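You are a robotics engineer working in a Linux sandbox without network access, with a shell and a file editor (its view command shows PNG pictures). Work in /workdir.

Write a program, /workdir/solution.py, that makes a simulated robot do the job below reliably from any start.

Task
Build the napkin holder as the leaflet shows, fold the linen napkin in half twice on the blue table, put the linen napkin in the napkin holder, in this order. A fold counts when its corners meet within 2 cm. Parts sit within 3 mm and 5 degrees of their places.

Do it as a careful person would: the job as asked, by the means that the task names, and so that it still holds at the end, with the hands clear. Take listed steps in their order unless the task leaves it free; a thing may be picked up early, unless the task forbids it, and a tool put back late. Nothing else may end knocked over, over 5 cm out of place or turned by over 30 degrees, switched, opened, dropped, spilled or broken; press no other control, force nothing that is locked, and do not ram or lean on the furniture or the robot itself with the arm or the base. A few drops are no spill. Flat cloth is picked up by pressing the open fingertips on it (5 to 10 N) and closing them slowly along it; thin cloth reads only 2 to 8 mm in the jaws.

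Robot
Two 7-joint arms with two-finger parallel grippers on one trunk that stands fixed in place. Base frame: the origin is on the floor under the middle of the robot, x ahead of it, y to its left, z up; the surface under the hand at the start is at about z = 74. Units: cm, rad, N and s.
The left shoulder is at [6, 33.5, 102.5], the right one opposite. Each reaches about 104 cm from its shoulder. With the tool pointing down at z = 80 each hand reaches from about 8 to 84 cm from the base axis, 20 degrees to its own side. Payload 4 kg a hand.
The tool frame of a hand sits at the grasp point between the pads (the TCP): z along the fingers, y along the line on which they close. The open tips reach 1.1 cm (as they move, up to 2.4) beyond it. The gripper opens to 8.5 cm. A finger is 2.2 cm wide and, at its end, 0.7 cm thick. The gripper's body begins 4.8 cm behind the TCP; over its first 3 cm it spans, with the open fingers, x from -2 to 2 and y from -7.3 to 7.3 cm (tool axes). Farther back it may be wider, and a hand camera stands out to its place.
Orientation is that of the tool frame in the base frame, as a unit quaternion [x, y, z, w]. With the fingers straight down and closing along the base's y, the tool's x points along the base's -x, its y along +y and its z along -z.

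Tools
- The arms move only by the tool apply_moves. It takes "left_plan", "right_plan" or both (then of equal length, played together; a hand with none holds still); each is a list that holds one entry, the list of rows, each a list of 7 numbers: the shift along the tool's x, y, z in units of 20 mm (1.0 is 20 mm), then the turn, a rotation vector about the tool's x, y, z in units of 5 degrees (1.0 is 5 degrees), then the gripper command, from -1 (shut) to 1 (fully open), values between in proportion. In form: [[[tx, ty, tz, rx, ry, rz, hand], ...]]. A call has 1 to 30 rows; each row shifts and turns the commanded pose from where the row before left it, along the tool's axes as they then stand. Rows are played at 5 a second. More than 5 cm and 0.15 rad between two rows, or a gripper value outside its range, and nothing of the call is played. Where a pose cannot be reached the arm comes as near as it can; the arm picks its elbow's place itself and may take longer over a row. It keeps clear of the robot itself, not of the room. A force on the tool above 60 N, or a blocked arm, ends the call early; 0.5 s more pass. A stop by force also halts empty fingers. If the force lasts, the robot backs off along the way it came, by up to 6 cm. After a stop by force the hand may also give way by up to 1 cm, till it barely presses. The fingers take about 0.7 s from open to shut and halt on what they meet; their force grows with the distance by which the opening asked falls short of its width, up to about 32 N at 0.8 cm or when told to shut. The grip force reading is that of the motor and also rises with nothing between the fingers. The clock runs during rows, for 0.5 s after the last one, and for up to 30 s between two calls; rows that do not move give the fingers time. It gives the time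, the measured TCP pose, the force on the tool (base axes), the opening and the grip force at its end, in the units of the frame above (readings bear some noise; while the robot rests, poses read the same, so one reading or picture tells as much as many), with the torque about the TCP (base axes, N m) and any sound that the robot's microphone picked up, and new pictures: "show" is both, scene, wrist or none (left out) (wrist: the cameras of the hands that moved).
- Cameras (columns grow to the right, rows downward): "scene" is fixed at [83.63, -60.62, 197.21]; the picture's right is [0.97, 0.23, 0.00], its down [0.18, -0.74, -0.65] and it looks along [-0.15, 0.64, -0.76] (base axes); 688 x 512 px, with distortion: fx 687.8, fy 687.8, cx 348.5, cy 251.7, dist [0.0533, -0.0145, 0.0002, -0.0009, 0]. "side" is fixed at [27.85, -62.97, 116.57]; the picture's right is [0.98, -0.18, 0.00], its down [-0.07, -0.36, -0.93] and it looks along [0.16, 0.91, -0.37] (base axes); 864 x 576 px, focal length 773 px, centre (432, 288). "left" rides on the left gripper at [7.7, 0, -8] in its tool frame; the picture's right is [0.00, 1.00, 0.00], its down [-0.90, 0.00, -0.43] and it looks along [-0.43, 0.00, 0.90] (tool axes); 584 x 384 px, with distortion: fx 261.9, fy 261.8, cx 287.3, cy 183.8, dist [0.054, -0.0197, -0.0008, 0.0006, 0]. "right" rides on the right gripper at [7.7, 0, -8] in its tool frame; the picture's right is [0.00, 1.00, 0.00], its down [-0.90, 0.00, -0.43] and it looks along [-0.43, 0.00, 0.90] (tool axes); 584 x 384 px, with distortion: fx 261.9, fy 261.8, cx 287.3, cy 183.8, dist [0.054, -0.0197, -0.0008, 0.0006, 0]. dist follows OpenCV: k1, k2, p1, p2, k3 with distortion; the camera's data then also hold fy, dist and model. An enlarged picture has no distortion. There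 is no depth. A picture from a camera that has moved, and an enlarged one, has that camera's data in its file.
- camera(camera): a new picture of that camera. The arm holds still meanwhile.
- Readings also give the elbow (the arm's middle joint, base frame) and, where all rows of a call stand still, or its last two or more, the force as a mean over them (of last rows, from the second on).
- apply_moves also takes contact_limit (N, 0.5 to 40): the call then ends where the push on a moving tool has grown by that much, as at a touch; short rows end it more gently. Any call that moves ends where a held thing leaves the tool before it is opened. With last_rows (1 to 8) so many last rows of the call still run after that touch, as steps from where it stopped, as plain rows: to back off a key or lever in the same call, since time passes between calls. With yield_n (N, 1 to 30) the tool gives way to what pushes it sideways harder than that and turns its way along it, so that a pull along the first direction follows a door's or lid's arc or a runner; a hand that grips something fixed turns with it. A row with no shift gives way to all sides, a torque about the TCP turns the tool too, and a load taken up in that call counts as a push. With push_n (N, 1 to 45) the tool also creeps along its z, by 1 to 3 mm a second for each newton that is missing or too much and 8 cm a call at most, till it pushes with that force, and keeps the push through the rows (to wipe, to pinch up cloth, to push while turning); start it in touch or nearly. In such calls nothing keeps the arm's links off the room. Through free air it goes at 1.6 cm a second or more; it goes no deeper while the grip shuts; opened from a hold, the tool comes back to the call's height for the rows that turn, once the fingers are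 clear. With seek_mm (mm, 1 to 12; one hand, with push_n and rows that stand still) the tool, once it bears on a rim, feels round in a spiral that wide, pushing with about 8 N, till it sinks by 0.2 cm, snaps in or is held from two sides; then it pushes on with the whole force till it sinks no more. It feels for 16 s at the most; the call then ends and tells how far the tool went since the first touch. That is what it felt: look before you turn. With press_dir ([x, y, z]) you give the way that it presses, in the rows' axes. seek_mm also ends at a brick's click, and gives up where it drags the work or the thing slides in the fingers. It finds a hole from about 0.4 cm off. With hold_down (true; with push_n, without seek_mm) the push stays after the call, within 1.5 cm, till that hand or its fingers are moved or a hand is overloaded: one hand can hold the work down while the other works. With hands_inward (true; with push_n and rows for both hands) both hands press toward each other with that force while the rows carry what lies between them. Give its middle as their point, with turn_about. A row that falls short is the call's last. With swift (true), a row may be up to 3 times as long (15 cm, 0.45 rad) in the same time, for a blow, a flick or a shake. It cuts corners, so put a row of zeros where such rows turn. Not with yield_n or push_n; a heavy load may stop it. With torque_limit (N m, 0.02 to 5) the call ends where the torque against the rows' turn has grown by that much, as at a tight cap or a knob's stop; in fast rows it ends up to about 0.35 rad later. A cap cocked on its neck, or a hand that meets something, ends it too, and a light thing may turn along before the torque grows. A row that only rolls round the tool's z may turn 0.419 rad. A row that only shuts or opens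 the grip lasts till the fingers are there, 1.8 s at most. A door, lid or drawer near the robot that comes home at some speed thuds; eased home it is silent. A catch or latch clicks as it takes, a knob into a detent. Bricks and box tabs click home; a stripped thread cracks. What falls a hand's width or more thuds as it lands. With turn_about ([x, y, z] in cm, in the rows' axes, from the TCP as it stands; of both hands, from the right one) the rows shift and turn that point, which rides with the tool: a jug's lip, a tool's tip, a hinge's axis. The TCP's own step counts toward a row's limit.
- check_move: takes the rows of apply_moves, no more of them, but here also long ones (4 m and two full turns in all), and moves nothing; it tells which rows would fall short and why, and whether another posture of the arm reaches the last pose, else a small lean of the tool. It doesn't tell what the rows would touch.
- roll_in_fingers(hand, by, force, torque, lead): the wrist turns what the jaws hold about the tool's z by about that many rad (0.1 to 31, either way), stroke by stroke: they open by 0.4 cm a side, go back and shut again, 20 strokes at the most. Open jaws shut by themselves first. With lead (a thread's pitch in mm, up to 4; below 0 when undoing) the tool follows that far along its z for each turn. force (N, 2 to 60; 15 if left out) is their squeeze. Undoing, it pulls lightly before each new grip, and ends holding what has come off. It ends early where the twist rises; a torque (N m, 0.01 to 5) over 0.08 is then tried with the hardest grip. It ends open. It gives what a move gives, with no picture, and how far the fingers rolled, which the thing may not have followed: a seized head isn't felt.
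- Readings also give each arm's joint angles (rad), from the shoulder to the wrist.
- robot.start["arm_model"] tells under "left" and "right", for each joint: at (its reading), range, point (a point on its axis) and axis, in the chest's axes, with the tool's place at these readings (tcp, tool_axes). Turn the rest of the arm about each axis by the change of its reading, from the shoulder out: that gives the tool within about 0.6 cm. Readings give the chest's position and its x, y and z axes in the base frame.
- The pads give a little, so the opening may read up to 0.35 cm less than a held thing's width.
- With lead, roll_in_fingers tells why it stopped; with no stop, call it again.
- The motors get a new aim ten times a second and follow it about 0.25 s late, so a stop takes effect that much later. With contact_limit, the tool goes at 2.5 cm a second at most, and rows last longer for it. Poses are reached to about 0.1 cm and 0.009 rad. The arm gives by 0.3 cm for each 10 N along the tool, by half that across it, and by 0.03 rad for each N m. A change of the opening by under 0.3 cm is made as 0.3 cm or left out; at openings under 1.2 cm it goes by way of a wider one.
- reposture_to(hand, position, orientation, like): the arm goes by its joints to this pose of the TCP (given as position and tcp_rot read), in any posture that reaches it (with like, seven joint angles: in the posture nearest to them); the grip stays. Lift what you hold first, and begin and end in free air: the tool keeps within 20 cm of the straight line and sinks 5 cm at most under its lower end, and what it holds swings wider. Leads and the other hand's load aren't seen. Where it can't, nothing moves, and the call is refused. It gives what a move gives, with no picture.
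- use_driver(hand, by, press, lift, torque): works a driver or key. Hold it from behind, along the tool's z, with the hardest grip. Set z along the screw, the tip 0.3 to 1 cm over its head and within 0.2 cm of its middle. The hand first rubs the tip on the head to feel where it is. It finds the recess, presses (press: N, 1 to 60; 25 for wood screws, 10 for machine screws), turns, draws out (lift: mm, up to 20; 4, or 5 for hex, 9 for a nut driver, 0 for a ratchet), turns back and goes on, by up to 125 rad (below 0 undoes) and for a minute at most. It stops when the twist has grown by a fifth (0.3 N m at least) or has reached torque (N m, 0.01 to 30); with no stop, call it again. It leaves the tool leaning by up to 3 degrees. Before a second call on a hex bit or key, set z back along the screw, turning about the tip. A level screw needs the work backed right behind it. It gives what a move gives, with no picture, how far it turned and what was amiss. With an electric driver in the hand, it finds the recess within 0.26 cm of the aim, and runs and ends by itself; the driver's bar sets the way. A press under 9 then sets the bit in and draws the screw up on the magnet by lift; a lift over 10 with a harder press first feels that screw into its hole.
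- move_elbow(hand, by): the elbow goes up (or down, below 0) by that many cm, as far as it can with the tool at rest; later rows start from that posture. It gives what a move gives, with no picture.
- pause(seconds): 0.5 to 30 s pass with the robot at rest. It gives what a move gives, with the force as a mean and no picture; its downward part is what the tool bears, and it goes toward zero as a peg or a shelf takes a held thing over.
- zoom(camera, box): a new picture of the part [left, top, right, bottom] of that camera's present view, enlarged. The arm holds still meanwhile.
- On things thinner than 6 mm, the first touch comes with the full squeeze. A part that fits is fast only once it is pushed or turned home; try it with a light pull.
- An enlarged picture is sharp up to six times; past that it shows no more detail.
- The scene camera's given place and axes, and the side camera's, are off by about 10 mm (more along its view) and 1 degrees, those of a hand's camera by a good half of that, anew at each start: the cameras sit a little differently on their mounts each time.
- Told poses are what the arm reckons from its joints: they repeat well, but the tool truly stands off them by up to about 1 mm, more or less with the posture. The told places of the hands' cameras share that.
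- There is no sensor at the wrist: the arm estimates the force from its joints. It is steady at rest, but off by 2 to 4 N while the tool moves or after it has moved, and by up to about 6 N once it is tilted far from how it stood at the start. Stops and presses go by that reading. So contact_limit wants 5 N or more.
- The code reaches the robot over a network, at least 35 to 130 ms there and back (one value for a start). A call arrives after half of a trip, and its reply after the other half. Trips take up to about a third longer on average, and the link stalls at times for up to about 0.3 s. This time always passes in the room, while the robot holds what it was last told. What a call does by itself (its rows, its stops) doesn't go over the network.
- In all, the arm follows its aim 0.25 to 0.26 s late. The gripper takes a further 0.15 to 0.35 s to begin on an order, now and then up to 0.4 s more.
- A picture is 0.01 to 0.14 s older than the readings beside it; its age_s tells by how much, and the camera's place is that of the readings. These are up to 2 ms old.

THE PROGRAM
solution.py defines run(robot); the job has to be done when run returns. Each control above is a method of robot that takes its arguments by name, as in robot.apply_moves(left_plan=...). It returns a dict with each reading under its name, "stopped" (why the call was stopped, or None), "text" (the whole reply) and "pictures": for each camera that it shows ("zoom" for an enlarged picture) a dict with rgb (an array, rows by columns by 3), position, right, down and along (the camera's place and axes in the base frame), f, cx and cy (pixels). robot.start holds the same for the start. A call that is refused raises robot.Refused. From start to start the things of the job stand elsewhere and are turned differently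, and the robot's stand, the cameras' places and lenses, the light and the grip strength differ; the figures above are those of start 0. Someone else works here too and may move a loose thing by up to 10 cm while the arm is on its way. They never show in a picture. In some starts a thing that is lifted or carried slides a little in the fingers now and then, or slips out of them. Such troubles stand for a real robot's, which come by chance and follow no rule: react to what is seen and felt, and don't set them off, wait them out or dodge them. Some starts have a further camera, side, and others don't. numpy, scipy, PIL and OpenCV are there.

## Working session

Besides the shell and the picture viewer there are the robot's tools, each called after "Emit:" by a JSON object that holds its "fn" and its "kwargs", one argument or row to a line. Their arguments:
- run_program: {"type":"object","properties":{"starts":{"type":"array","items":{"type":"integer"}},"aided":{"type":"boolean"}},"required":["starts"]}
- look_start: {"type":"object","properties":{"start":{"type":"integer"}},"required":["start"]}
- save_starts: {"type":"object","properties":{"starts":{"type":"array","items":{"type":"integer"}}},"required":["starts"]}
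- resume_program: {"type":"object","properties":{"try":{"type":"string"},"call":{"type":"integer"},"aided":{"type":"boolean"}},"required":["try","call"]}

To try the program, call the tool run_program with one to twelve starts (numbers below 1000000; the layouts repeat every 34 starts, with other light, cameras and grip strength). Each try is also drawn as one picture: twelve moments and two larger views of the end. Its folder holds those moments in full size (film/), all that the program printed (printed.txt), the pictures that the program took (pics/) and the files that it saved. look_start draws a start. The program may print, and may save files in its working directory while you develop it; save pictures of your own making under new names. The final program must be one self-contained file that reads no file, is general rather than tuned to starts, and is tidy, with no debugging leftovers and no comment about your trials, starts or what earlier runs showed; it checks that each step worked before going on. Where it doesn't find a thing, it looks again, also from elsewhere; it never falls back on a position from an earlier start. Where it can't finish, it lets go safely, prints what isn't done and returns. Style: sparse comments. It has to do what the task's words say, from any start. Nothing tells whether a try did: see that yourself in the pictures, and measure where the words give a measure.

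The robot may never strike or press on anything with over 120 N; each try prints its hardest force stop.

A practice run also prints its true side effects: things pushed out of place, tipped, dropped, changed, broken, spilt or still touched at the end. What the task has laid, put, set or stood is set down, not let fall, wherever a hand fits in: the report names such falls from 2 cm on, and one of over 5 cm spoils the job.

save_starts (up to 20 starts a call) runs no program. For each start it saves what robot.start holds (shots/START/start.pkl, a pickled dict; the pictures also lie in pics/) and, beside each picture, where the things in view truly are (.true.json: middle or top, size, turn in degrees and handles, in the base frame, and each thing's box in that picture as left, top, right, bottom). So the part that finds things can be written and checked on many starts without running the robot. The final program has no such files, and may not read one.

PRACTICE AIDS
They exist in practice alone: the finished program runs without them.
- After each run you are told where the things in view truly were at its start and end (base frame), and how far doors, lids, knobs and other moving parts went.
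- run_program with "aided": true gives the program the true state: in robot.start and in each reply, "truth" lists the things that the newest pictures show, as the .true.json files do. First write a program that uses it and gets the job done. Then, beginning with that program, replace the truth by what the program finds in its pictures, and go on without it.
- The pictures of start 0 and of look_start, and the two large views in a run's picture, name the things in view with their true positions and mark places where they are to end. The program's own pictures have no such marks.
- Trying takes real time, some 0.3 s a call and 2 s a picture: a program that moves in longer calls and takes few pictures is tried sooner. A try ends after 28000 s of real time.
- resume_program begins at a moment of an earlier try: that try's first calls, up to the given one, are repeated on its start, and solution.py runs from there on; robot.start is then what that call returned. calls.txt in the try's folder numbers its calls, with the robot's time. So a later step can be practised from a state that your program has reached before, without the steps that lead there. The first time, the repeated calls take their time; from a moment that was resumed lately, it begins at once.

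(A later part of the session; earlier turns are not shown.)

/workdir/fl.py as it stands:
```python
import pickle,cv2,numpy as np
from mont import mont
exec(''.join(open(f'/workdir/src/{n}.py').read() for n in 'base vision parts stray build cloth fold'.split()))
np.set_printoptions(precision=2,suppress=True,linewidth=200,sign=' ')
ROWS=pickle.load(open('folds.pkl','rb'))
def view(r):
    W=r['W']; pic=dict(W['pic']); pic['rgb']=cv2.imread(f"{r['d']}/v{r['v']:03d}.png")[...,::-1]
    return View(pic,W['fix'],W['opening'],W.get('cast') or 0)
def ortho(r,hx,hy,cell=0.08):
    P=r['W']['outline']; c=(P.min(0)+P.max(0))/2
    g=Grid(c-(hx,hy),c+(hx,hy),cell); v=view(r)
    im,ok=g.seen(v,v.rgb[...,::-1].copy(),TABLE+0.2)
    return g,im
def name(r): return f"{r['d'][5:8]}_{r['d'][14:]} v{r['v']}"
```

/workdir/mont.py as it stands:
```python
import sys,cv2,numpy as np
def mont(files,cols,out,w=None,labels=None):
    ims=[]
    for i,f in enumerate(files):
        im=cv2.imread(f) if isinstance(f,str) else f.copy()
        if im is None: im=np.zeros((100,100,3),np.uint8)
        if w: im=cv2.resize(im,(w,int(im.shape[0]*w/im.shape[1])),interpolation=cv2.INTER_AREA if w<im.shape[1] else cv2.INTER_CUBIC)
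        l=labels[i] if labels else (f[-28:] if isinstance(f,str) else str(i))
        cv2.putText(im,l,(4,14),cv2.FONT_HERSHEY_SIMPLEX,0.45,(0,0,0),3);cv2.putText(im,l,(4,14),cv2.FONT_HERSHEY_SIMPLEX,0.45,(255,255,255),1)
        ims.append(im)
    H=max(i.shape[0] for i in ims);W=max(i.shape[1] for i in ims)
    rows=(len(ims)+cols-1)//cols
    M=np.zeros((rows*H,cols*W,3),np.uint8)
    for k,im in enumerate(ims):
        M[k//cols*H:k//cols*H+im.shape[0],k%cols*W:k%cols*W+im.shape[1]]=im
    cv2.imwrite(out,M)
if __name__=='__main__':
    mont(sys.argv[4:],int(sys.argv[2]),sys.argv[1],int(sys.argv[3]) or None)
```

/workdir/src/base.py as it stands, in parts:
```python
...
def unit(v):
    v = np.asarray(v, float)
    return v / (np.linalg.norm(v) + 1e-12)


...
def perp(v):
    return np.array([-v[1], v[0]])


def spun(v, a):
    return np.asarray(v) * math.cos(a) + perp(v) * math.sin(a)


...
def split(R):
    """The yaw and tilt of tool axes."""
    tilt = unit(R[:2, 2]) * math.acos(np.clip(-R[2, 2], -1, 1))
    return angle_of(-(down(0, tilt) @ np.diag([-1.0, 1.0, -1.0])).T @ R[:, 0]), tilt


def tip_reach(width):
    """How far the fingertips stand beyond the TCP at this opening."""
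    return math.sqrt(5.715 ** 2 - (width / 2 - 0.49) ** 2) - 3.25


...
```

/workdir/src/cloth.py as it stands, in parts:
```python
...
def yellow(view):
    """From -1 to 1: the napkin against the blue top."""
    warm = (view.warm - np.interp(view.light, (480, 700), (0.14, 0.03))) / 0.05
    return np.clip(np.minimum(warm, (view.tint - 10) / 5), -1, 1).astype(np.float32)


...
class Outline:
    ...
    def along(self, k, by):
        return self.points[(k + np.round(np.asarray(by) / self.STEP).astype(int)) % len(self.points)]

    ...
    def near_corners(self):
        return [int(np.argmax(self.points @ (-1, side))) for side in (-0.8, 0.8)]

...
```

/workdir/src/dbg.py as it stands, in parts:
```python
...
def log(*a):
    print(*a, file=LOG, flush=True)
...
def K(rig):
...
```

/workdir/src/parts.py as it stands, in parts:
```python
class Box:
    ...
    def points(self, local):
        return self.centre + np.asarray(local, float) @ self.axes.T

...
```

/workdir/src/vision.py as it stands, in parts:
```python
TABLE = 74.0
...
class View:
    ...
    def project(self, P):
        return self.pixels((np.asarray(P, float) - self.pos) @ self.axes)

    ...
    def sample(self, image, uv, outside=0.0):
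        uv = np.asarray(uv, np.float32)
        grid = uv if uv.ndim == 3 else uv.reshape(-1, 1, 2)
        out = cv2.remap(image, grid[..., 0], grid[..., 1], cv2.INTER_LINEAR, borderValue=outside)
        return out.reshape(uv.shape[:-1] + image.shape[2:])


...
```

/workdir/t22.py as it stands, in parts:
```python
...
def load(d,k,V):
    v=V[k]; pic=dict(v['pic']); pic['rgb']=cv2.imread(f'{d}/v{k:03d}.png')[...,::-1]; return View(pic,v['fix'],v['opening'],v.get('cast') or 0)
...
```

View /workdir/v/a.png

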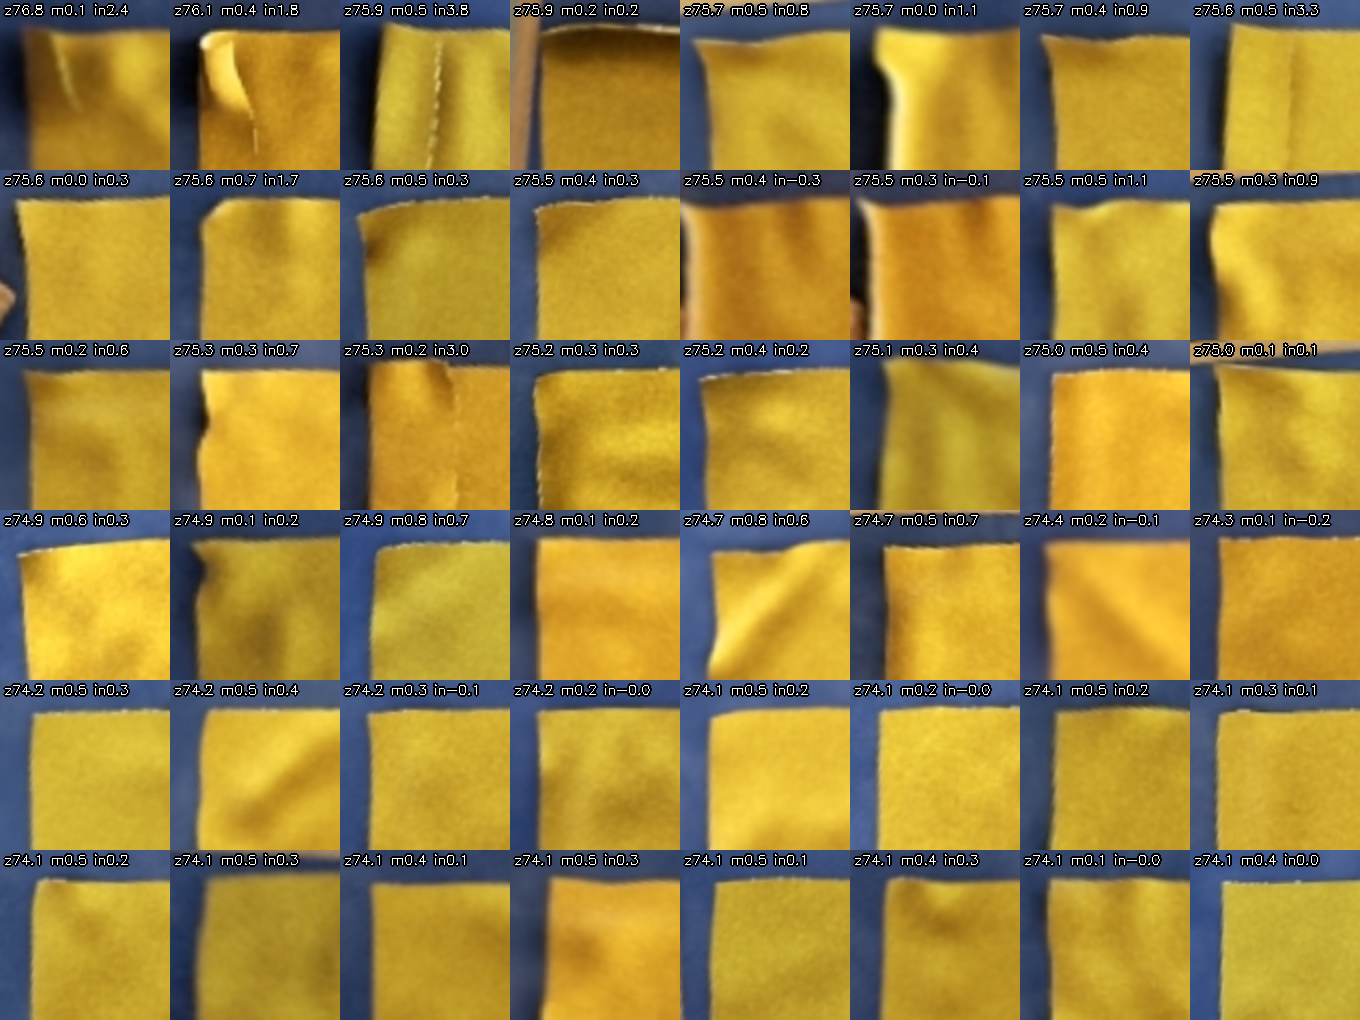

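```bash
cd /workdir; for d in runs/072_start144 runs/073_start144; do grep -E "seen|smooth|hem|combed" $d/log.txt | sed -E 's/ M \[[^]]*\]//; s/notch \[[^]]*\]//' | cut -c1-220; echo; done; grep -l " smooth " runs/074*/log.txt; for d in runs/074*; do grep -B1 -A2 " smooth " $d/log.txt | sed -E 's/ M \[[^]]*\]//; s/notch \[[^]]*\]//' | cut -c1-200; done; cat exp_ear2.py
```

```text
[445s c4 v1] seen area 0.827 a 0.18 size 32.72 36.01  hidden 0 K [[62.4,62.0,74.6],[61.0,27.4,74.6],[40.6,21.1,74.1],[35.5,53.9,75.3]] pairs 21.4 28.1 max 46.3 top 76.0
[460s c14 v5] seen area 0.829 a 0.19 size 32.72 35.91  hidden 0 K [[62.4,62.0,74.6],[61.0,27.4,74.6],[40.6,21.1,74.1],[33.7,55.0,75.8]] pairs 21.4 29.6 max 46.3 top 76.0
[475s c24 v9] seen area 0.830 a 0.19 size 32.78 35.85  hidden 0 K [[62.4,62.0,74.6],[61.0,27.4,74.6],[40.6,21.1,74.1],[33.6,55.1,75.8]] pairs 21.4 29.6 max 46.3 top 76.0
[507s c38 v11] seen area 0.886 a -0.03 size 32.14 36.08  hidden 0 K [[34.1,65.1,74.1],[33.3,29.8,74.1],[61.4,28.8,75.1],[63.1,62.6,74.9]] pairs 28.1 29.1 max 45.4 top 76.1
[546s c52 v13] seen area 0.910 a 0.04 size 32.93 36.15  hidden 0 K [[62.5,63.3,75.7],[62.7,28.7,74.6],[34.0,26.5,74.2],[34.2,60.6,74.7]] pairs 28.4 28.8 max 46.6 top 76.0

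[446s c4 v1] seen area 0.826 a 0.18 size 32.74 35.90  hidden 0 K [[62.4,62.0,74.6],[61.0,27.4,74.6],[40.6,21.1,74.1],[35.5,53.9,75.3]] pairs 21.4 28.1 max 46.3 top 76.0
[446s c4 v1] smooth [32.42 55.57] 2.30895057686121
[461s c12 v3] seen area 0.830 a 0.19 size 32.78 35.87  hidden 0 K [[62.4,62.0,74.6],[61.0,27.4,74.6],[40.6,21.1,74.1],[33.6,55.1,75.8]] pairs 21.4 29.6 max 46.3 top 76.0
[496s c26 v5] seen area 0.900 a 0.03 size 34.16 35.61  hidden 0 K [[31.9,62.6,74.1],[33.5,27.3,74.1],[61.8,29.3,75.6],[65.2,61.8,76.3]] pairs 28.4 32.7 max 46.9 top 76.4
[530s c40 v7] seen area 0.907 a 0.02 size 32.83 35.81  hidden 0 K [[63.3,63.1,76.2],[62.8,29.0,74.9],[33.8,27.8,74.1],[33.4,62.7,74.9]] pairs 29.0 29.9 max 46.1 top 76.2
[530s c40 v7] hem 0.3 33.2
[530s c40 v7] hem 0.43 32.4
[549s c48 v8] combed w 0.2 0.2 F1 near [ 0.2 -0.2  0. ] far [ 0.  -0.8  1.2] z [74.1 74.1 74.1 75.3]
[571s c55 v10] seen area 0.504 a -0.00 size 36.10 18.26  hidden 0 F1 near [-0.1 -0.1  0.1] far [-0.4  0.2  0.9] z [74.2 74.1 74.1 75. ]
[586s c62 v11] seen area 0.447 a -0.00 size 32.20 18.27  hidden 94 F1 near [-0.1 -0.1  0.2] far [-0.4  0.2  1. ] z [73.3 73.1 74.1 75.1]
[629s c80 v15] seen area 0.255 a 0.02 size 18.31 18.48  hidden 0 F2 max 1.5 x [-0.5  0.1  0.2  0. ] y [ 0.3  0.1 -0.4 -0.1] z [75.2 75.3 74.1 74.5] top 75.5
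[652s c91 v17] seen area 0.256 a -0.03 size 18.45 18.45  hidden 0 F2 max 1.4 x [-0.4 -0.2  0.4  0.1] y [-0.4  0.1  0.2  0.1] z [75.1 75.2 74.1 74.5] top 75.4
[667s c98 v18] seen area 0.201 a 0.00 size 14.25 18.45  hidden 93 F2 max 1.9 x [-0.6 -0.5  1.   0.1] y [-0.4  0.1  0.3  0.1] z [73.7 73.9 72.9 73.4] top 75.4

import os
def ticket(tag):
    for k in range(100):
        try: os.mkdir(f'/tmp/ticket_{tag}_{k}'); return k
        except OSError: pass
def folder0(robot):
    rig = Rig(robot)
    rig.left.fix=np.array([0.01245,-0.12408,1.43935,-0.00686,-0.003,0.00441]); rig.left.cast=0.0
    rig.right.fix=np.array([-0.07333,-0.33994,-0.2287,0.0096,0.00301,-0.00237]); rig.right.cast=0.015
    room=Room.__new__(Room); room.grid=grid=Grid((14, -22), (96, 112), 0.3); room.near=29.368; room.right=-9.4
    room.foot=np.array([73,48.]); room.back=unit([1,0.087])
    level = np.dstack([grid.xy, np.full(grid.xy.shape[:2], TABLE)])
    room.top = np.all((grid.xy > (room.near+.5, room.right)) & (grid.xy < (room.near + 64, 100)), -1) & (room.leaflet_gap(level) > 0.3)
    b=Builder(rig); b.room=room; b.base=Box(BASE,(45.68,5.1,74.9),turn(UP,0.01)); b.filled=GROOVES+HOLES; b.loose=[]
    f=Folder(b); f.where=np.array([49.,44.]); return f
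def run(robot):
    global PATIENCE
    PATIENCE=800
    f=folder0(robot)
    try: f.work()
    except Exception: log(traceback.format_exc())
```

```bash
cd /workdir; cat > t47.py <<'E'
from fl import *
import re,glob
rows=[]
for d in sorted(sum((glob.glob(f'runs/{r}_*') for r in '062 065 071 074'.split()),[])):
    try: V=pickle.load(open(d+'/views.pkl','rb'))
    except: continue
    L=[l for l in open(d+'/log.txt') if '] ' in l and 'TEXT' not in l]
    for i,l in enumerate(L):
        if ' took ' in l and ' corner ' in L[i-1] and 'K [' in l:
            v=int(re.search(r' v(\d+)\]',l)[1]); W=V[v]; K=np.array(eval(re.search(r'K (\S+)',l)[1]))
            tip=W['p']+W['R'][:,2]*tip_reach(W['opening']); loc=(K-tip)@W['R']
            two=np.ptp(K[:,0])>20
            if two: loc=loc[:2]
            rows.append((two,W['opening'],d[5:8]+'_'+d[14:],loc*[np.sign(W['R'][0,0]),1,-1]))
pickle.dump(rows,open('scoops.pkl','wb'))
for two,w,d,loc in sorted(rows,key=lambda r:(r[0],r[1])):
    print(d,int(two),w,'x',loc[:,0].round(1),'deep',loc[:,2].round(1),'y',loc[:,1].round(1))
E
python3 t47.py
```

```text
062_146 0 0.23 x [ 0.6  1.   0.4  0.4] deep [ 2.7  2.8  2.6  2.6] y [ 0.   0.1 -0.   0. ]
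062_146 0 0.23 x [ 0.5  0.9  0.2  0.3] deep [ 2.7  2.7  2.2  2.5] y [ 0.1  0.1 -0.1  0. ]
062_146 0 0.23 x [ 0.6  0.9  1.5  0.4] deep [ 2.6  2.7  1.6  2.4] y [-0.1  0.  -1.7 -0.1]
062_146 0 0.23 x [ 0.5  1.   1.   0.4] deep [ 2.6  2.7  1.8  2.5] y [ 0.   0.  -2.1 -0. ]
062_146 0 0.23 x [ 0.3  0.5  2.5  0.2] deep [ 2.5  2.5  1.6  2.3] y [-0.1  0.  -0.4 -0.1]
062_146 0 0.23 x [ 0.5  0.7  1.5  0.5] deep [ 2.5  2.6  0.8  2.3] y [ 0.  -0.  -3.8 -0. ]
062_106 0 0.24 x [ 0.2  0.8  1.4  0.3] deep [ 2.9  2.9  1.8  2.7] y [-0.  -0.  -2.4 -0.1]
062_106 0 0.24 x [ 0.3  0.8  1.5  0.3] deep [ 3.1  3.2  2.2  2.8] y [-0.1  0.  -2.1 -0.1]
062_106 0 0.24 x [ 0.5  1.   1.8  0.5] deep [ 3.   3.   0.9  2.8] y [-0.  -0.  -4.  -0.1]
062_141 0 0.25 x [ 0.1  0.5  0.9  0.4] deep [ 1.5  1.8  0.1  2.7] y [-0.  -0.  -2.  -0.1]
062_141 0 0.25 x [ 0.2  0.3  0.7  0.3] deep [ 1.7  1.7 -0.1  2.4] y [-0.  -0.  -2.  -0.1]
071_124 0 0.26 x [-0.1  0.4  0.2  0. ] deep [ 2.6  2.9  2.1  2.5] y [ 0.1  0.  -0.1 -0. ]
071_124 0 0.26 x [ 0.1  0.2  0.2  0.1] deep [ 2.9  3.   2.4  2.8] y [ 0.   0.1 -0.   0. ]
071_113 0 0.27 x [ 0.6  0.4  0.6  0.3] deep [ 3.   2.8  2.8  2.6] y [ 0.1  0.1 -0.  -0.1]
071_123 0 0.27 x [ 0.8  0.9  0.7  0.4] deep [ 2.3  2.9  2.8  2.9] y [ 0.   0.1 -0.   0. ]
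062_139 0 0.28 x [-0.6 -0.2  0.  -0.2] deep [ 2.3  2.   2.1  2.3] y [-0.   0.1 -0.1 -0. ]
062_141 0 0.28 x [ 0.1  0.2  1.1  0.4] deep [ 1.7  1.8 -0.6  2.5] y [-0.   0.1 -1.7 -0.1]
065_116 0 0.28 x [ 0.   0.3 -0.  -0.2] deep [ 2.3  2.6  1.9  2.3] y [ 0.   0.  -0.1 -0.1]
065_120 0 0.28 x [-0.1  0.1  0.2  0.6] deep [ 1.2  2.3  2.5  2.6] y [-0.   0.1 -0.1  0.1]
071_106 0 0.28 x [ 0.3  0.5  0.6 -0.1] deep [ 3.1  3.2  2.6  2.3] y [-0.  0. -0. -0.]
071_119 0 0.28 x [ 0.4  0.3  0.1 -0.2] deep [ 2.5  2.5  1.4  1.2] y [ 0.1  0.1 -0.   0. ]
074_150 0 0.28 x [-0.1  0.6 -0.6 -0.4] deep [ 2.3  2.7  1.8  2. ] y [ 0.1  0.1 -0.  -0. ]
074_180 0 0.28 x [ 0.5  0.7  0.1 -0. ] deep [ 2.7  2.8  1.7  1.6] y [-0.1 -0.  -0.1 -0.1]
062_153 0 0.29 x [ 0.4  0.6  0.2  0.5] deep [ 2.3  2.6  2.2  2.5] y [-0.   0.1 -0.1 -0.1]
065_111 0 0.29 x [-0.3  0.7  0.4  0.5] deep [ 2.6  3.   2.3  2.4] y [ 0.1  0.  -0.1 -0.1]
065_133 0 0.29 x [ 0.3  0.5  0.2 -0.1] deep [ 3.   2.8  2.5  2.2] y [ 0.   0.1 -0.1  0. ]
071_108 0 0.29 x [ 0.4  0.4 -0.8 -0.6] deep [ 2.8  3.5  0.6  1.5] y [-0.1 -0.1 -0.1 -0. ]
071_122 0 0.29 x [-0.1  1.1 -0.1 -0.3] deep [ 2.2  2.6  1.9  1.8] y [ 0.   0.1 -0.1 -0. ]
074_143 0 0.29 x [ 0.5  0.4 -0.   0.1] deep [ 0.5  2.8  1.5  2. ] y [ 0.   0.1 -0.1 -0. ]
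074_170 0 0.29 x [-0.1  0.1  0.6  0.3] deep [ 2.5  2.7  1.9  2.1] y [ 0.   0.1 -0.  -0. ]
071_115 0 0.3 x [ 0.3  0.7 -0.2 -0.3] deep [ 3.   2.6  2.4  2.8] y [ 0.   0.1 -0.1  0. ]
065_129 0 0.32 x [-0.5 -0.3 -0.3 -0.8] deep [ 3.1  2.9  2.7  2.4] y [ 0.   0.1 -0.  -0. ]
071_127 0 0.32 x [ 0.5  0.7  0.2  0.2] deep [ 2.6  2.9  1.8  1.8] y [ 0.   0.1 -0.1 -0. ]
074_152 0 0.32 x [ 0.7  0.7  0.5  0.4] deep [ 3.1  0.1  2.9  2.9] y [ 0.1  0.  -0.   0. ]
074_167 0 0.32 x [-0.6  0.  -0.2 -0.1] deep [ 2.4  2.8  2.1  2.6] y [ 0.   0.1 -0.1 -0.1]
065_141 0 0.33 x [-0.1  0.1 -0.  -0.3] deep [ 2.6  3.   1.9  2. ] y [-0.   0.  -0.1 -0. ]
074_145 0 0.33 x [-0.9 -1.   0.3 -0.1] deep [ 2.4  2.7  2.2  2.5] y [ 0.1  0.1 -0.1 -0. ]
074_178 0 0.34 x [-0.3 -0.2 -0.1 -0.4] deep [ 2.6  2.8  1.8  1.7] y [ 0.   0.1 -0.1 -0.1]
071_117 0 0.35 x [-0.1  0.8 -0.9 -0.6] deep [ 2.   2.6  1.4  2. ] y [ 0.   0.1 -0.  -0. ]
062_106 0 0.36 x [-0.3  0.1  2.1 -0.3] deep [ 2.2  2.1  1.4  1.9] y [-0.1  0.1 -0.2 -0.2]
062_111 0 0.36 x [-0.7 -0.6  0.2 -0.1] deep [ 2.1  2.   2.6  2.1] y [ 0.   0.1 -0.   0. ]
062_116 0 0.36 x [-0.1 -0.3 -0.1 -0.3] deep [ 1.9  1.6  1.9  2. ] y [ 0.   0.2 -0.1  0. ]
065_109 0 0.36 x [-0.5 -0.1 -0.2  0. ] deep [ 2.3  2.5  2.3  2.8] y [ 0.   0.2 -0.1  0. ]
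065_113 0 0.36 x [ 0.3  0.1 -0.9 -0.7] deep [ 2.4  2.7  1.7  2.6] y [ 0.1  0.1 -0.1  0. ]
065_146 0 0.36 x [-0.   0.5  0.1  0.4] deep [ 2.   2.9  2.3  2.8] y [-0.   0.1 -0.1 -0.1]
071_124 0 0.36 x [-0.3 -0.3 -0.1 -0.2] deep [ 2.8  2.9  2.3  2.7] y [ 0.1  0.2 -0.1  0. ]
074_165 0 0.36 x [ 0.4 -0.2  0.3 -0.8] deep [ 3.5  3.8 -0.1  2.2] y [-0.1  0.1 -0.1 -0.1]
074_148 0 0.37 x [-0.7 -0.1 -0.1 -0.1] deep [ 2.2  2.9  2.1  2.4] y [ 0.1  0.1 -0.1 -0. ]
065_106 0 0.41 x [ 0.3  0.7 -0.2  0.1] deep [ 2.2  3.5  2.6  2.6] y [ 0.   0.  -0.1 -0.1]
071_115 1 0.15 x [ 2.2  1.6] deep [ 1.8  1.5] y [ 0.8 -0.1]
062_137 1 0.16 x [ 1.6  1.7] deep [ 2.6  0.3] y [ 0.  -0.1]
062_137 1 0.16 x [ 0.6  1.1] deep [ 2.5  0.1] y [ 0. -0.]
062_144 1 0.16 x [ 0.5  0.4] deep [ 1.6  1.6] y [ 0.  0.]
071_103 1 0.16 x [ 0.1 -1.4] deep [ 2.2  0.2] y [ 0.  0.]
071_103 1 0.16 x [ 0.  -1.6] deep [ 2.1  0.1] y [ 0.1  0.1]
071_103 1 0.16 x [-0.1 -1.7] deep [ 2.2  0.1] y [ 0.1  0. ]
065_109 1 0.19 x [ 1.1  0.1] deep [ 2.1  2. ] y [ 0.1 -0. ]
071_115 1 0.19 x [ 0.5  0.1] deep [ 1.9  1.5] y [ 0. -0.]
071_117 1 0.19 x [ 0.1 -0.8] deep [ 1.9  1.2] y [ 0. -0.]
071_122 1 0.19 x [-0.3 -0.3] deep [ 2.1  1.1] y [-0.  -0.1]
074_148 1 0.19 x [-0.2 -0.8] deep [ 2.4  2. ] y [ 0. -0.]
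074_152 1 0.19 x [ 0.1 -0.6] deep [ 2.3  2.2] y [ 0.1  0. ]
074_152 1 0.19 x [ 0.4  2.9] deep [ 2.4  0.3] y [-0.1  0.3]
074_168 1 0.19 x [-0.2 -0.5] deep [ 2.4  2.3] y [ 0.  -0.1]
074_178 1 0.19 x [-0.8 -0.8] deep [ 2.2  2.1] y [ 0.1 -0.1]
074_180 1 0.19 x [-0.  -0.3] deep [ 2.2  1.6] y [ 0.  -0.1]
062_106 1 0.2 x [-0.2 -0.2] deep [ 2.4  1.7] y [ 0. -0.]
062_116 1 0.2 x [ 0.1 -0.1] deep [ 2.   1.9] y [ 0.  -0.1]
062_133 1 0.2 x [-0.5 -0.1] deep [ 1.9  1.6] y [ 0.  -0.1]
062_133 1 0.2 x [-0.7 -0.1] deep [ 1.9  1.6] y [ 0. -0.]
062_133 1 0.2 x [-0.7  0.1] deep [ 1.6  1.5] y [ 0.  -0.1]
062_133 1 0.2 x [-0.7 -0.1] deep [ 1.4  1.5] y [-0. -0.]
062_133 1 0.2 x [-1.  -0.2] deep [ 1.4  1.5] y [ 0.1  0. ]
062_137 1 0.2 x [ 0.3  1. ] deep [ 2.4  0.3] y [-0.  0.]
062_137 1 0.2 x [ 0.2  1. ] deep [ 2.2  0.2] y [ 0. -0.]
062_137 1 0.2 x [ 0.3  1.2] deep [ 2.4  0.4] y [-0. -0.]
062_139 1 0.2 x [ 0.2 -0.1] deep [ 2.3  2. ] y [ 0. -0.]
062_141 1 0.2 x [ 0.8 -0.1] deep [ 1.7  1.2] y [-0. -0.]
062_146 1 0.2 x [-0.1 -0.1] deep [ 1.8  1.7] y [ 0. -0.]
062_153 1 0.2 x [ 0.3 -0. ] deep [ 2.2  1.7] y [-0.  -0.1]
065_106 1 0.2 x [ 0.2 -0.1] deep [ 2.2  2.2] y [ 0.1 -0. ]
065_116 1 0.2 x [ 0.3 -0.1] deep [ 2.2  2. ] y [ 0.1 -0.1]
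065_120 1 0.2 x [ 0.7  0.4] deep [ 2.3  2.1] y [ 0.1 -0.1]
065_129 1 0.2 x [-0.5 -0.5] deep [ 2.5  1.6] y [ 0.  -0.1]
065_133 1 0.2 x [ 0.1  0.1] deep [ 2.2  1.5] y [ 0. -0.]
065_141 1 0.2 x [ 0.  -0.3] deep [ 2.3  1.8] y [ 0. -0.]
065_146 1 0.2 x [ 0.6 -0.5] deep [ 2.2  2.1] y [ 0.1 -0. ]
071_106 1 0.2 x [-0.   0.1] deep [ 2.1  2.1] y [ 0.  -0.1]
071_108 1 0.2 x [-0.1 -0.9] deep [ 1.9  1.7] y [ 0. -0.]
071_119 1 0.2 x [-0.8 -0.4] deep [ 1.9  2.1] y [ 0.1 -0. ]
071_124 1 0.2 x [ 0.3 -0.3] deep [ 2.5  1.7] y [ 0.1  0. ]
074_143 1 0.2 x [ 0.7 -1.2] deep [ 1.1  1.8] y [ 0.1  0. ]
074_150 1 0.2 x [-0.1 -0.8] deep [ 1.9  1.5] y [ 0.1  0. ]
074_165 1 0.2 x [ 0.4 -0.7] deep [ 1.7  1.9] y [ 0.  -0.1]
074_167 1 0.2 x [ 0.2 -0.4] deep [ 2.5  1.9] y [ 0.1 -0. ]
062_111 1 0.21 x [-0.4 -0.2] deep [ 1.9  1.6] y [ 0.1 -0. ]
065_111 1 0.21 x [ 0.1 -0.9] deep [ 2.1  1.3] y [ 0. -0.]
065_113 1 0.21 x [ 0.4 -0.3] deep [ 1.9  2. ] y [ 0.1  0. ]
071_113 1 0.21 x [-0.1  0.1] deep [ 2.3  2.1] y [ 0.  0.]
071_123 1 0.21 x [ 1.   0.3] deep [ 1.9  2.3] y [ 0.1  0. ]
071_127 1 0.21 x [-0.  0.] deep [ 2.2  2. ] y [ 0.1  0. ]
074_145 1 0.21 x [ 0.1 -0.2] deep [ 2.4  2.4] y [ 0.  0.]
074_170 1 0.21 x [-0.3 -0.3] deep [ 2.4  2.2] y [ 0.1 -0.1]
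```

```bash
cd /workdir; cat > t48.py <<'E'
from fl import *
import re,glob,sys
class O(Outline):
    def __init__(s,P): s.points=P; s.seen=np.ones(len(P),bool)
pairs=[]
for d in sorted(sum((glob.glob(f'runs/{r}_*') for r in sys.argv[1:]),[])):
    try: V=pickle.load(open(d+'/views.pkl','rb'))
    except: continue
    out=[];prev=None
    for l in open(d+'/log.txt'):
        if ' mishap ' in l: out.append('!'); prev=None
        if ' lowest ' in l: prev=None
        if ' combed ' in l: out.append('F'); prev=None
        m=re.search(r' v(\d+)\] seen area (\S+)',l)
        if not m or ' K [' not in l: continue
        if float(m[2])<0.75: prev=None; out+=['.']*(out[-1:]!=['.']); continue
        v=int(m[1]); o=O(V[v]['outline']); K=np.array(eval(re.search(r'K (\S+)',l)[1]))
        e=o.near_corners(); hems=[o.along(k,s*np.arange(4,22,0.2)) for k,s in zip(e,(1,-1))]
        near=o.along(e[0],-np.arange(4,30,0.2))
        def fit(h):
            u=np.linalg.svd(h-h.mean(0))[2][0]; u*=np.sign(u@(h[-1]-h[0])); return u,np.ptp(h@perp(u))
        (a,ra),(b,rb),(c,rc)=map(fit,hems+[near])
        sk=31.7*(unit(a+b)@c)
        idx=[int(np.argmin(np.linalg.norm(K[:,:2]-o.points[k],axis=1))) for k in e]
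        ok=max(ra,rb,rc)<1.2
        out.append(f"[{float(m[2]):.2f} {'s%.1f'%sk if ok else '-'} "+' '.join(f"{'abcd'[i]}{K[i,2]-74:.1f}" for i in idx)+']')
        if ok and prev is not None: pairs.append((prev,sk))
        prev=sk if ok else None
    print(d[5:8]+'_'+d[14:],*out)
P=np.array(pairs); print(len(P),np.corrcoef(P.T)[0,1],np.polyfit(*P.T,1),P.mean(0),P.std(0))
E
python3 t48.py 060 061 062 065 071 074
```

```text
060_102 .
060_105 . [0.79 s-2.7 c0.2 b0.7] [0.86 s-0.6 d0.2 a0.1] [0.92 s0.1 c1.7 b0.4] F
060_107 . [0.98 s-0.2 c0.1 d1.5] F
060_110 . ! . [0.89 s-0.2 a0.1 d0.1] F ! . ! . [0.84 s-0.7 d0.1 a0.1] [0.92 s-0.1 c0.4 b0.7] F !
060_112 . [0.81 s-0.6 c1.6 d0.2] [0.88 s-0.4 b0.1 a0.1] F
060_114 . [0.81 s-0.5 a0.6 d0.1] . [0.83 s1.6 b0.6 a0.1] [0.86 s-0.1 c0.1 d0.1] . [0.75 s2.1 b0.1 c0.1] [0.83 s1.2 b0.1 c0.1]
060_116 . [0.95 - b0.1 c0.1] . [0.83 - b0.1 c0.1] . ! . [0.88 s-0.0 d0.1 a0.9] ! [0.85 s-0.8 d0.1 a0.3] [0.88 s1.6 c0.3 b0.4] F
060_118 . [0.91 s0.1 a0.7 b0.1] F
060_121 . [0.86 s-1.5 d0.1 c0.1] [0.91 s0.9 a0.6 b0.1] F ! .
060_125 . [0.87 s0.7 b0.1 a0.1] [0.92 s-0.0 c0.6 d0.1] F
060_129 . [0.91 s0.7 a0.1 d0.1] [0.92 s-0.2 b0.1 c0.1] F ! . [0.82 - c0.1 d1.5] . [0.83 s-1.9 d1.6 a0.5] [0.91 s0.6 c0.1 b0.1] F ! .
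060_133 . ! . ! . [0.86 s-0.5 b0.1 c0.1] [0.90 s0.6 a0.1 d0.1] [0.88 s-0.4 b0.1 c0.1] F ! . [0.86 s-0.7 b0.1 c0.1]
061_102 . ! . ! . [0.82 - c1.5 b0.1] ! [0.80 s-1.4 c1.5 b0.1] [0.87 s-0.3 d0.3 a0.1] [0.90 s0.6 c0.4 b0.1] [0.91 s-0.4 d0.2 a0.2] F ! .
061_104 . ! . ! . [0.92 s0.7 c0.3 b0.2] F
061_106 . [0.91 s0.7 c0.1 d0.2] F
061_109 . [0.98 s0.4 b0.1 c0.1] F
061_111 . ! . [0.81 s-1.3 a0.4 d0.2] ! [0.80 s-0.6 a0.2 d0.1] [0.83 s-0.8 b0.1 c0.1] [0.88 s0.4 a0.7 d0.1] [0.89 s-0.8 b0.1 c0.1] F
061_113 . [0.89 s-0.5 b0.1 c0.1] F ! . [0.82 s-2.0 d0.1 c0.1] [0.90 s0.7 a0.2 b0.1] F !
061_114 . ! . ! . ! . ! .
061_116 . ! . [0.90 s0.7 b1.6 a0.1] [0.90 s0.6 c0.7 d0.2] F
061_120 . [0.88 s-0.3 c0.1 d0.2] F ! .
061_126 . ! . [0.78 s1.1 c0.7 b0.1] [0.82 s0.9 c0.7 b0.1] [0.88 s0.2 d0.1 a1.1] [0.92 s0.2 c0.8 b0.2] [0.92 s-0.3 d0.1 a1.0] F ! .
061_129 . ! . [0.88 s-0.3 a0.6 b0.2] F ! .
061_133 . [0.88 s-0.9 b0.5 c0.1] [0.91 s0.7 a0.1 d1.6] F ! . [0.86 s-0.8 c0.1 d0.1] [0.90 s0.7 b0.1 a0.1] F !
062_106 . [0.97 s-0.4 a0.1 d0.1] F
062_111 . ! . [0.78 s-1.7 b0.1 a0.1] [0.90 s0.7 c0.1 d0.1] F
062_113 . ! . [0.77 s-0.2 b0.1 a0.1] ! [0.77 s0.1 b0.1 a0.1] [0.83 s1.1 c2.8 d0.1] [0.85 s-1.5 b0.1 a0.1] [0.90 s-0.2 c1.7 d0.1] [0.92 s-0.5 b0.1 a0.1] F ! . [0.90 s-0.9 d0.1 a0.4] F !
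062_116 . [0.83 s-0.1 b0.1 c0.1] [0.92 s0.6 a0.1 d0.1] F
062_120 . ! . ! . [0.77 s0.7 b0.3 a0.1] [0.82 s-0.4 b0.3 a0.2]
062_133 . [0.89 s1.0 a0.1 d0.1] ! [0.89 s1.3 a0.1 d0.1] F !
062_137 . ! . [0.78 s2.5 a1.6 d0.1] . [0.80 s-0.5 a0.8 d0.1] [0.89 s1.8 b0.1 c0.1] [0.92 s-0.1 a0.3 d0.1] F !
062_139 . [0.98 s-0.5 a0.1 d0.1] F
062_141 . [0.77 s1.4 a0.1 d0.1] [0.78 s1.1 a0.1 d0.1] [0.91 s-0.2 b0.1 c0.1] F
062_144 . [0.86 s-1.0 d1.5 c0.1] [0.90 s0.8 a0.1 b0.1] F !
062_146 . [0.90 s-0.5 c0.1 d0.5] F !
062_153 . ! . [0.79 s0.1 c0.1 d0.2] [0.92 s0.2 b0.1 a0.1] F
065_106 . ! . ! . [0.85 s-1.8 a0.9 d0.1] [0.88 s-0.0 b0.1 c0.1] F
065_109 . [0.90 s-0.1 b0.4 c0.1] F
065_111 . ! . ! . [0.85 s-0.2 a0.5 b0.1] [0.90 s0.3 d0.2 c0.1] F
065_113 . ! [1.00 s-0.1 b0.1 c0.1] F
065_116 . [0.75 s1.1 b0.1 c0.1] [0.83 s0.7 b0.1 c0.1] [0.95 s0.4 a0.1 d0.1] [0.91 s0.1 b0.1 c0.1] [0.91 s0.2 a0.1 d0.1] F
065_120 . [0.81 s-0.1 c0.1 d0.2] [0.92 s0.7 b0.1 a0.1] F
065_129 . [0.91 s1.2 a0.1 d0.1] F
065_133 . [0.86 s-1.8 d0.1 c0.5] [0.90 s0.6 a0.5 b0.1] F
065_137 . ! . [0.83 s0.4 a0.4 b0.1] [0.91 s-0.2 d0.1 c0.1] F ! . [0.88 s1.3 b0.1 c0.1] ! [0.75 s-3.1 a-3.7 d0.1]
065_141 . [0.82 s-1.6 c1.9 d0.9] [0.82 s-0.0 b0.1 a0.1] [0.88 s0.0 c0.7 d0.6] F
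065_144 . [0.83 s-0.8 c0.1 d1.3] [0.87 s0.0 b0.1 a0.1] [0.90 s0.5 c0.1 d1.3] [0.89 s-0.4 b0.2 a0.1] F ! . [0.82 s-0.4 b0.2 a0.1] [0.90 s0.8 c0.1 d0.7] [0.87 s-0.2 b0.1 a0.1] F ! .
065_146 . [0.80 s-1.1 c2.0 d0.7] [0.91 s0.1 b0.1 a0.3] F
071_103 . ! . [0.96 - b0.1 a0.1] [0.88 s0.1 c0.1 d1.9] [0.88 s0.2 b0.1 a0.1] F !
071_106 . [0.77 s0.2 b0.2 a0.1] [0.89 s0.1 c0.1 d0.2] F
071_108 . ! . [0.90 s0.1 d0.1 c1.2] F
071_113 . [0.85 s-1.4 d0.1 c0.1] [0.91 s1.0 a0.2 b0.1] F
071_115 . [0.78 - c0.8 d0.4] ! [0.78 s-0.6 c0.4 d0.2] [0.80 s-2.0 b0.1 a0.1] [0.83 s-0.2 c0.5 d0.3] [0.87 s-1.5 b0.1 a0.1] [0.91 s-0.7 c1.5 d0.3] F
071_117 . [0.84 s0.2 a0.2 b0.1] [0.92 s-0.2 a0.2 b0.1] [0.92 s0.3 d0.1 c0.4] F
071_119 . [0.81 s0.4 d0.1 c0.2] [0.86 s0.5 d0.1 c0.2] [0.91 s0.6 a0.4 b0.1] F
071_120 . [0.80 s-0.1 a0.6 b2.3] ! . [0.85 s-1.4 b0.1 c0.1] [0.91 s1.1 a0.1 d0.9] [0.88 s-0.4 b0.1 c0.1] F ! .
071_122 . [0.87 s-0.9 d0.1 c0.2] [0.91 s0.3 a0.1 b0.1] F
071_123 . [0.80 - b0.1 a0.1] [0.91 s0.9 c1.7 d0.1] [0.89 s-0.3 b0.1 a0.1] F ! . [0.91 s0.2 c1.5 d0.1] F
071_124 . [0.75 s-0.0 c0.2 d0.2] [0.80 s-0.9 b0.1 a0.1] [0.90 s-0.1 c1.0 d0.2] F
071_127 . [0.87 s-0.2 c0.1 d0.1] F
074_143 . [0.80 - c0.1 d0.1] [0.86 s-1.2 b0.5 a0.1] . [0.88 s-0.2 c0.1 d0.1] [0.91 s0.2 b1.3 a0.1] F
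074_145 . [0.91 s-0.5 c0.2 d0.1] F
074_148 . [0.90 s0.0 a0.1 d0.1] F
074_150 . ! . ! . ! . [0.88 s-0.7 c0.3 b0.1] [0.90 s0.3 d0.1 a0.3] F
074_152 . [0.84 s0.3 a1.3 d0.1] [0.98 s0.7 b0.1 c0.1] F ! . [0.77 - a0.1 b0.1] [0.81 s-0.3 d2.1 c0.2] [0.89 s0.4 a0.6 b0.1] F
074_163 . ! . ! . [0.87 s-0.4 a1.1 b0.1] F ! .
074_165 . [0.88 s-0.4 d0.3 a0.1] F
074_167 . ! . [0.89 s0.6 a0.1 d0.1] [0.90 s-0.4 b0.1 c0.1] F ! . ! . [0.85 s-1.5 d0.1 c1.2] ! [0.80 s-1.5 d0.1 c0.6] [0.87 s0.9 a0.4 b0.1] [0.91 s-0.2 d0.1 c0.2] F
074_168 . [0.86 s0.1 c0.1 d0.2] [0.90 s-0.0 b0.2 a0.1] F ! . [0.92 s-0.3 c0.5 b0.2] F ! . ! .
074_170 . [0.90 s0.1 c0.2 d0.1] F
074_178 . [0.81 s-1.7 d0.1 c0.1] [0.91 s0.8 a0.1 b0.1] F ! . [0.91 s0.5 c0.3 d0.5] F
074_180 . [0.88 s0.3 d0.1 a1.9] [0.91 s0.2 c0.1 b0.1] F
84 -0.12052187754656635 [-0.08  0.15] [-0.19  0.16] [ 0.99  0.65]
```

```bash
cd /workdir; cat > t49.py <<'E'
from fl import *
import re,glob
E=pickle.load(open('ears.pkl','rb')); out=[]; cache={}
for o in E:
    d,v=o['d'],o['v']
    if d not in cache: cache={d:pickle.load(open(d+'/views.pkl','rb'))}
    V=cache[d]
    if V[v-1]['arm']!='left' or abs(V[v]['p'][2]-V[v-1]['p'][2])>6 or abs(V[v]['p'][1]-V[v-1]['p'][1])<10: continue
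    c,inw=o['c'],o['inw']; e1,e2=spun(inw,-math.pi/4),spun(inw,math.pi/4)
    if abs(e1[0])<abs(e2[0]): e1,e2=e2,e1
    a,b=np.arange(-2,12,0.1),np.arange(-2.5,3,0.1); P=c+a[:,None,None]*e1+b[None,:,None]*e2
    Ls=[]
    for w in (v-1,v):
        vw=view(dict(d=d,v=w,W=V[w])); uv=vw.project(np.dstack([P,np.full(P.shape[:2],TABLE+0.15)]))
        Ls.append(((vw.pos[:2]-c)@e2,vw.sample(yellow(vw),uv),(vw.sample(vw.free,uv)>0.99).mean(),vw.pos[2]-74,vw.sample(np.ascontiguousarray(vw.rgb[...,::-1]),uv)))
    Ls.sort(key=lambda l:l[0])
    out.append(dict(o,L=Ls,crops=None))
pickle.dump(out,open('ears2.pkl','wb')); print(len(out))
E
python3 t49.py
cat > t50.py <<'E'
from fl import *
E=[o for o in pickle.load(open('ears2.pkl','rb')) if min(l[2] for l in o['L'])>0.995 and o['miss']<0.9]
print(len(E))
a,b=np.arange(-2,12,0.1),np.arange(-2.5,3,0.1)
D=[]
for o in E:
    n,f=o['L']; k=n[3]/(f[0]-n[0])
    w=[(l[1]>0).sum(1)*0.1 for l in (n,f)]
    d=w[1]-w[0]; ref=np.median(d[a>6])
    both=np.minimum(*w)>3.0*0.5
    first=np.argmax(both)
    m1=(d[first+3:first+15].mean()-ref)*k
    tips=[]
    for l in (n,f):
        s=(a[:,None]+b[None,:])[l[1]>0]; tips.append(np.sort(s)[:12].mean())
    m2=(tips[0]-tips[1]-ref)*k
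    ext=[np.sort(np.broadcast_to(b,l[1].shape)[(l[1]>0)&(a[:,None]<2)])[:6].mean() for l in (n,f)]
    m3=(ext[0]-ext[1]-ref)*k
    D.append((o['t'][2]-74,m1,m2,m3,ref*k,(o['t'][:2]-o['c'])@o['inw'],o['side']))
D=np.array(D); print(np.corrcoef(D.T)[0])
for r,o in sorted(zip(D,E),key=lambda r:-r[0][0]):
    if r[0]>0.55 or max(r[1:3])>0.5: print(name(o),r)
f=D[:,0]<0.25; print(D[f].mean(0),D[f].std(0))
E
python3 t50.py
```

```text
318
73
[ 1.    0.64  0.35  0.14  0.09  0.64   nan]
062_113 v63 [ 2.8   1.04  1.17  1.04 -0.26  2.39  0.  ]
065_141 v51 [ 1.9   0.97  1.28  1.26 -0.52  3.82  0.  ]
062_113 v67 [ 1.7  -0.13 -1.34 -2.76  1.53  1.09  0.  ]
071_123 v49 [ 1.7   0.79  0.79  0.98 -0.26  0.91  0.  ]
060_112 v59 [ 1.6   1.24  1.33  0.87  0.    3.34  0.  ]
062_144 v103 [ 1.5   0.86  1.18  0.82  0.    1.06  0.  ]
071_123 v76 [ 1.5   0.62  0.57  0.81 -0.25  0.62  0.  ]
074_163 v78 [ 1.1   0.41  0.81  0.61  0.    0.35  0.  ]
065_106 v71 [ 0.9   0.25  0.48  0.37  0.    0.2   0.  ]
060_118 v56 [ 0.7  -0.32 -0.25 -0.25  0.25  0.72  0.  ]
061_111 v54 [ 0.7   0.09 -0.33  0.    0.    0.04  0.  ]
065_141 v55 [ 0.7   0.13  0.29  0.21 -0.5  -0.16  0.  ]
061_111 v47 [ 0.4   1.32  0.27  0.27 -0.27  2.16  0.  ]
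061_133 v59 [ 0.1   0.04  1.26  0.27 -0.27 -0.03  0.  ]
062_113 v65 [ 0.1   0.04  3.58  0.65 -0.26  1.77  0.  ]
074_143 v91 [ 0.1   0.13  2.04  4.65 -0.26 -0.13  0.  ]
074_167 v65 [ 0.1   0.85  0.02  1.01 -0.26  0.25  0.  ]
[ 0.11 -0.02 -0.02  0.14 -0.08  0.17  0.  ] [ 0.03  0.22  0.65  0.68  0.2   0.44  0.  ]
numpy/lib/_function_base_impl.py:3065: RuntimeWarning: invalid value encountered in divide
  c /= stddev[:, None]
numpy/lib/_function_base_impl.py:3066: RuntimeWarning: invalid value encountered in divide
  c /= stddev[None, :]
```

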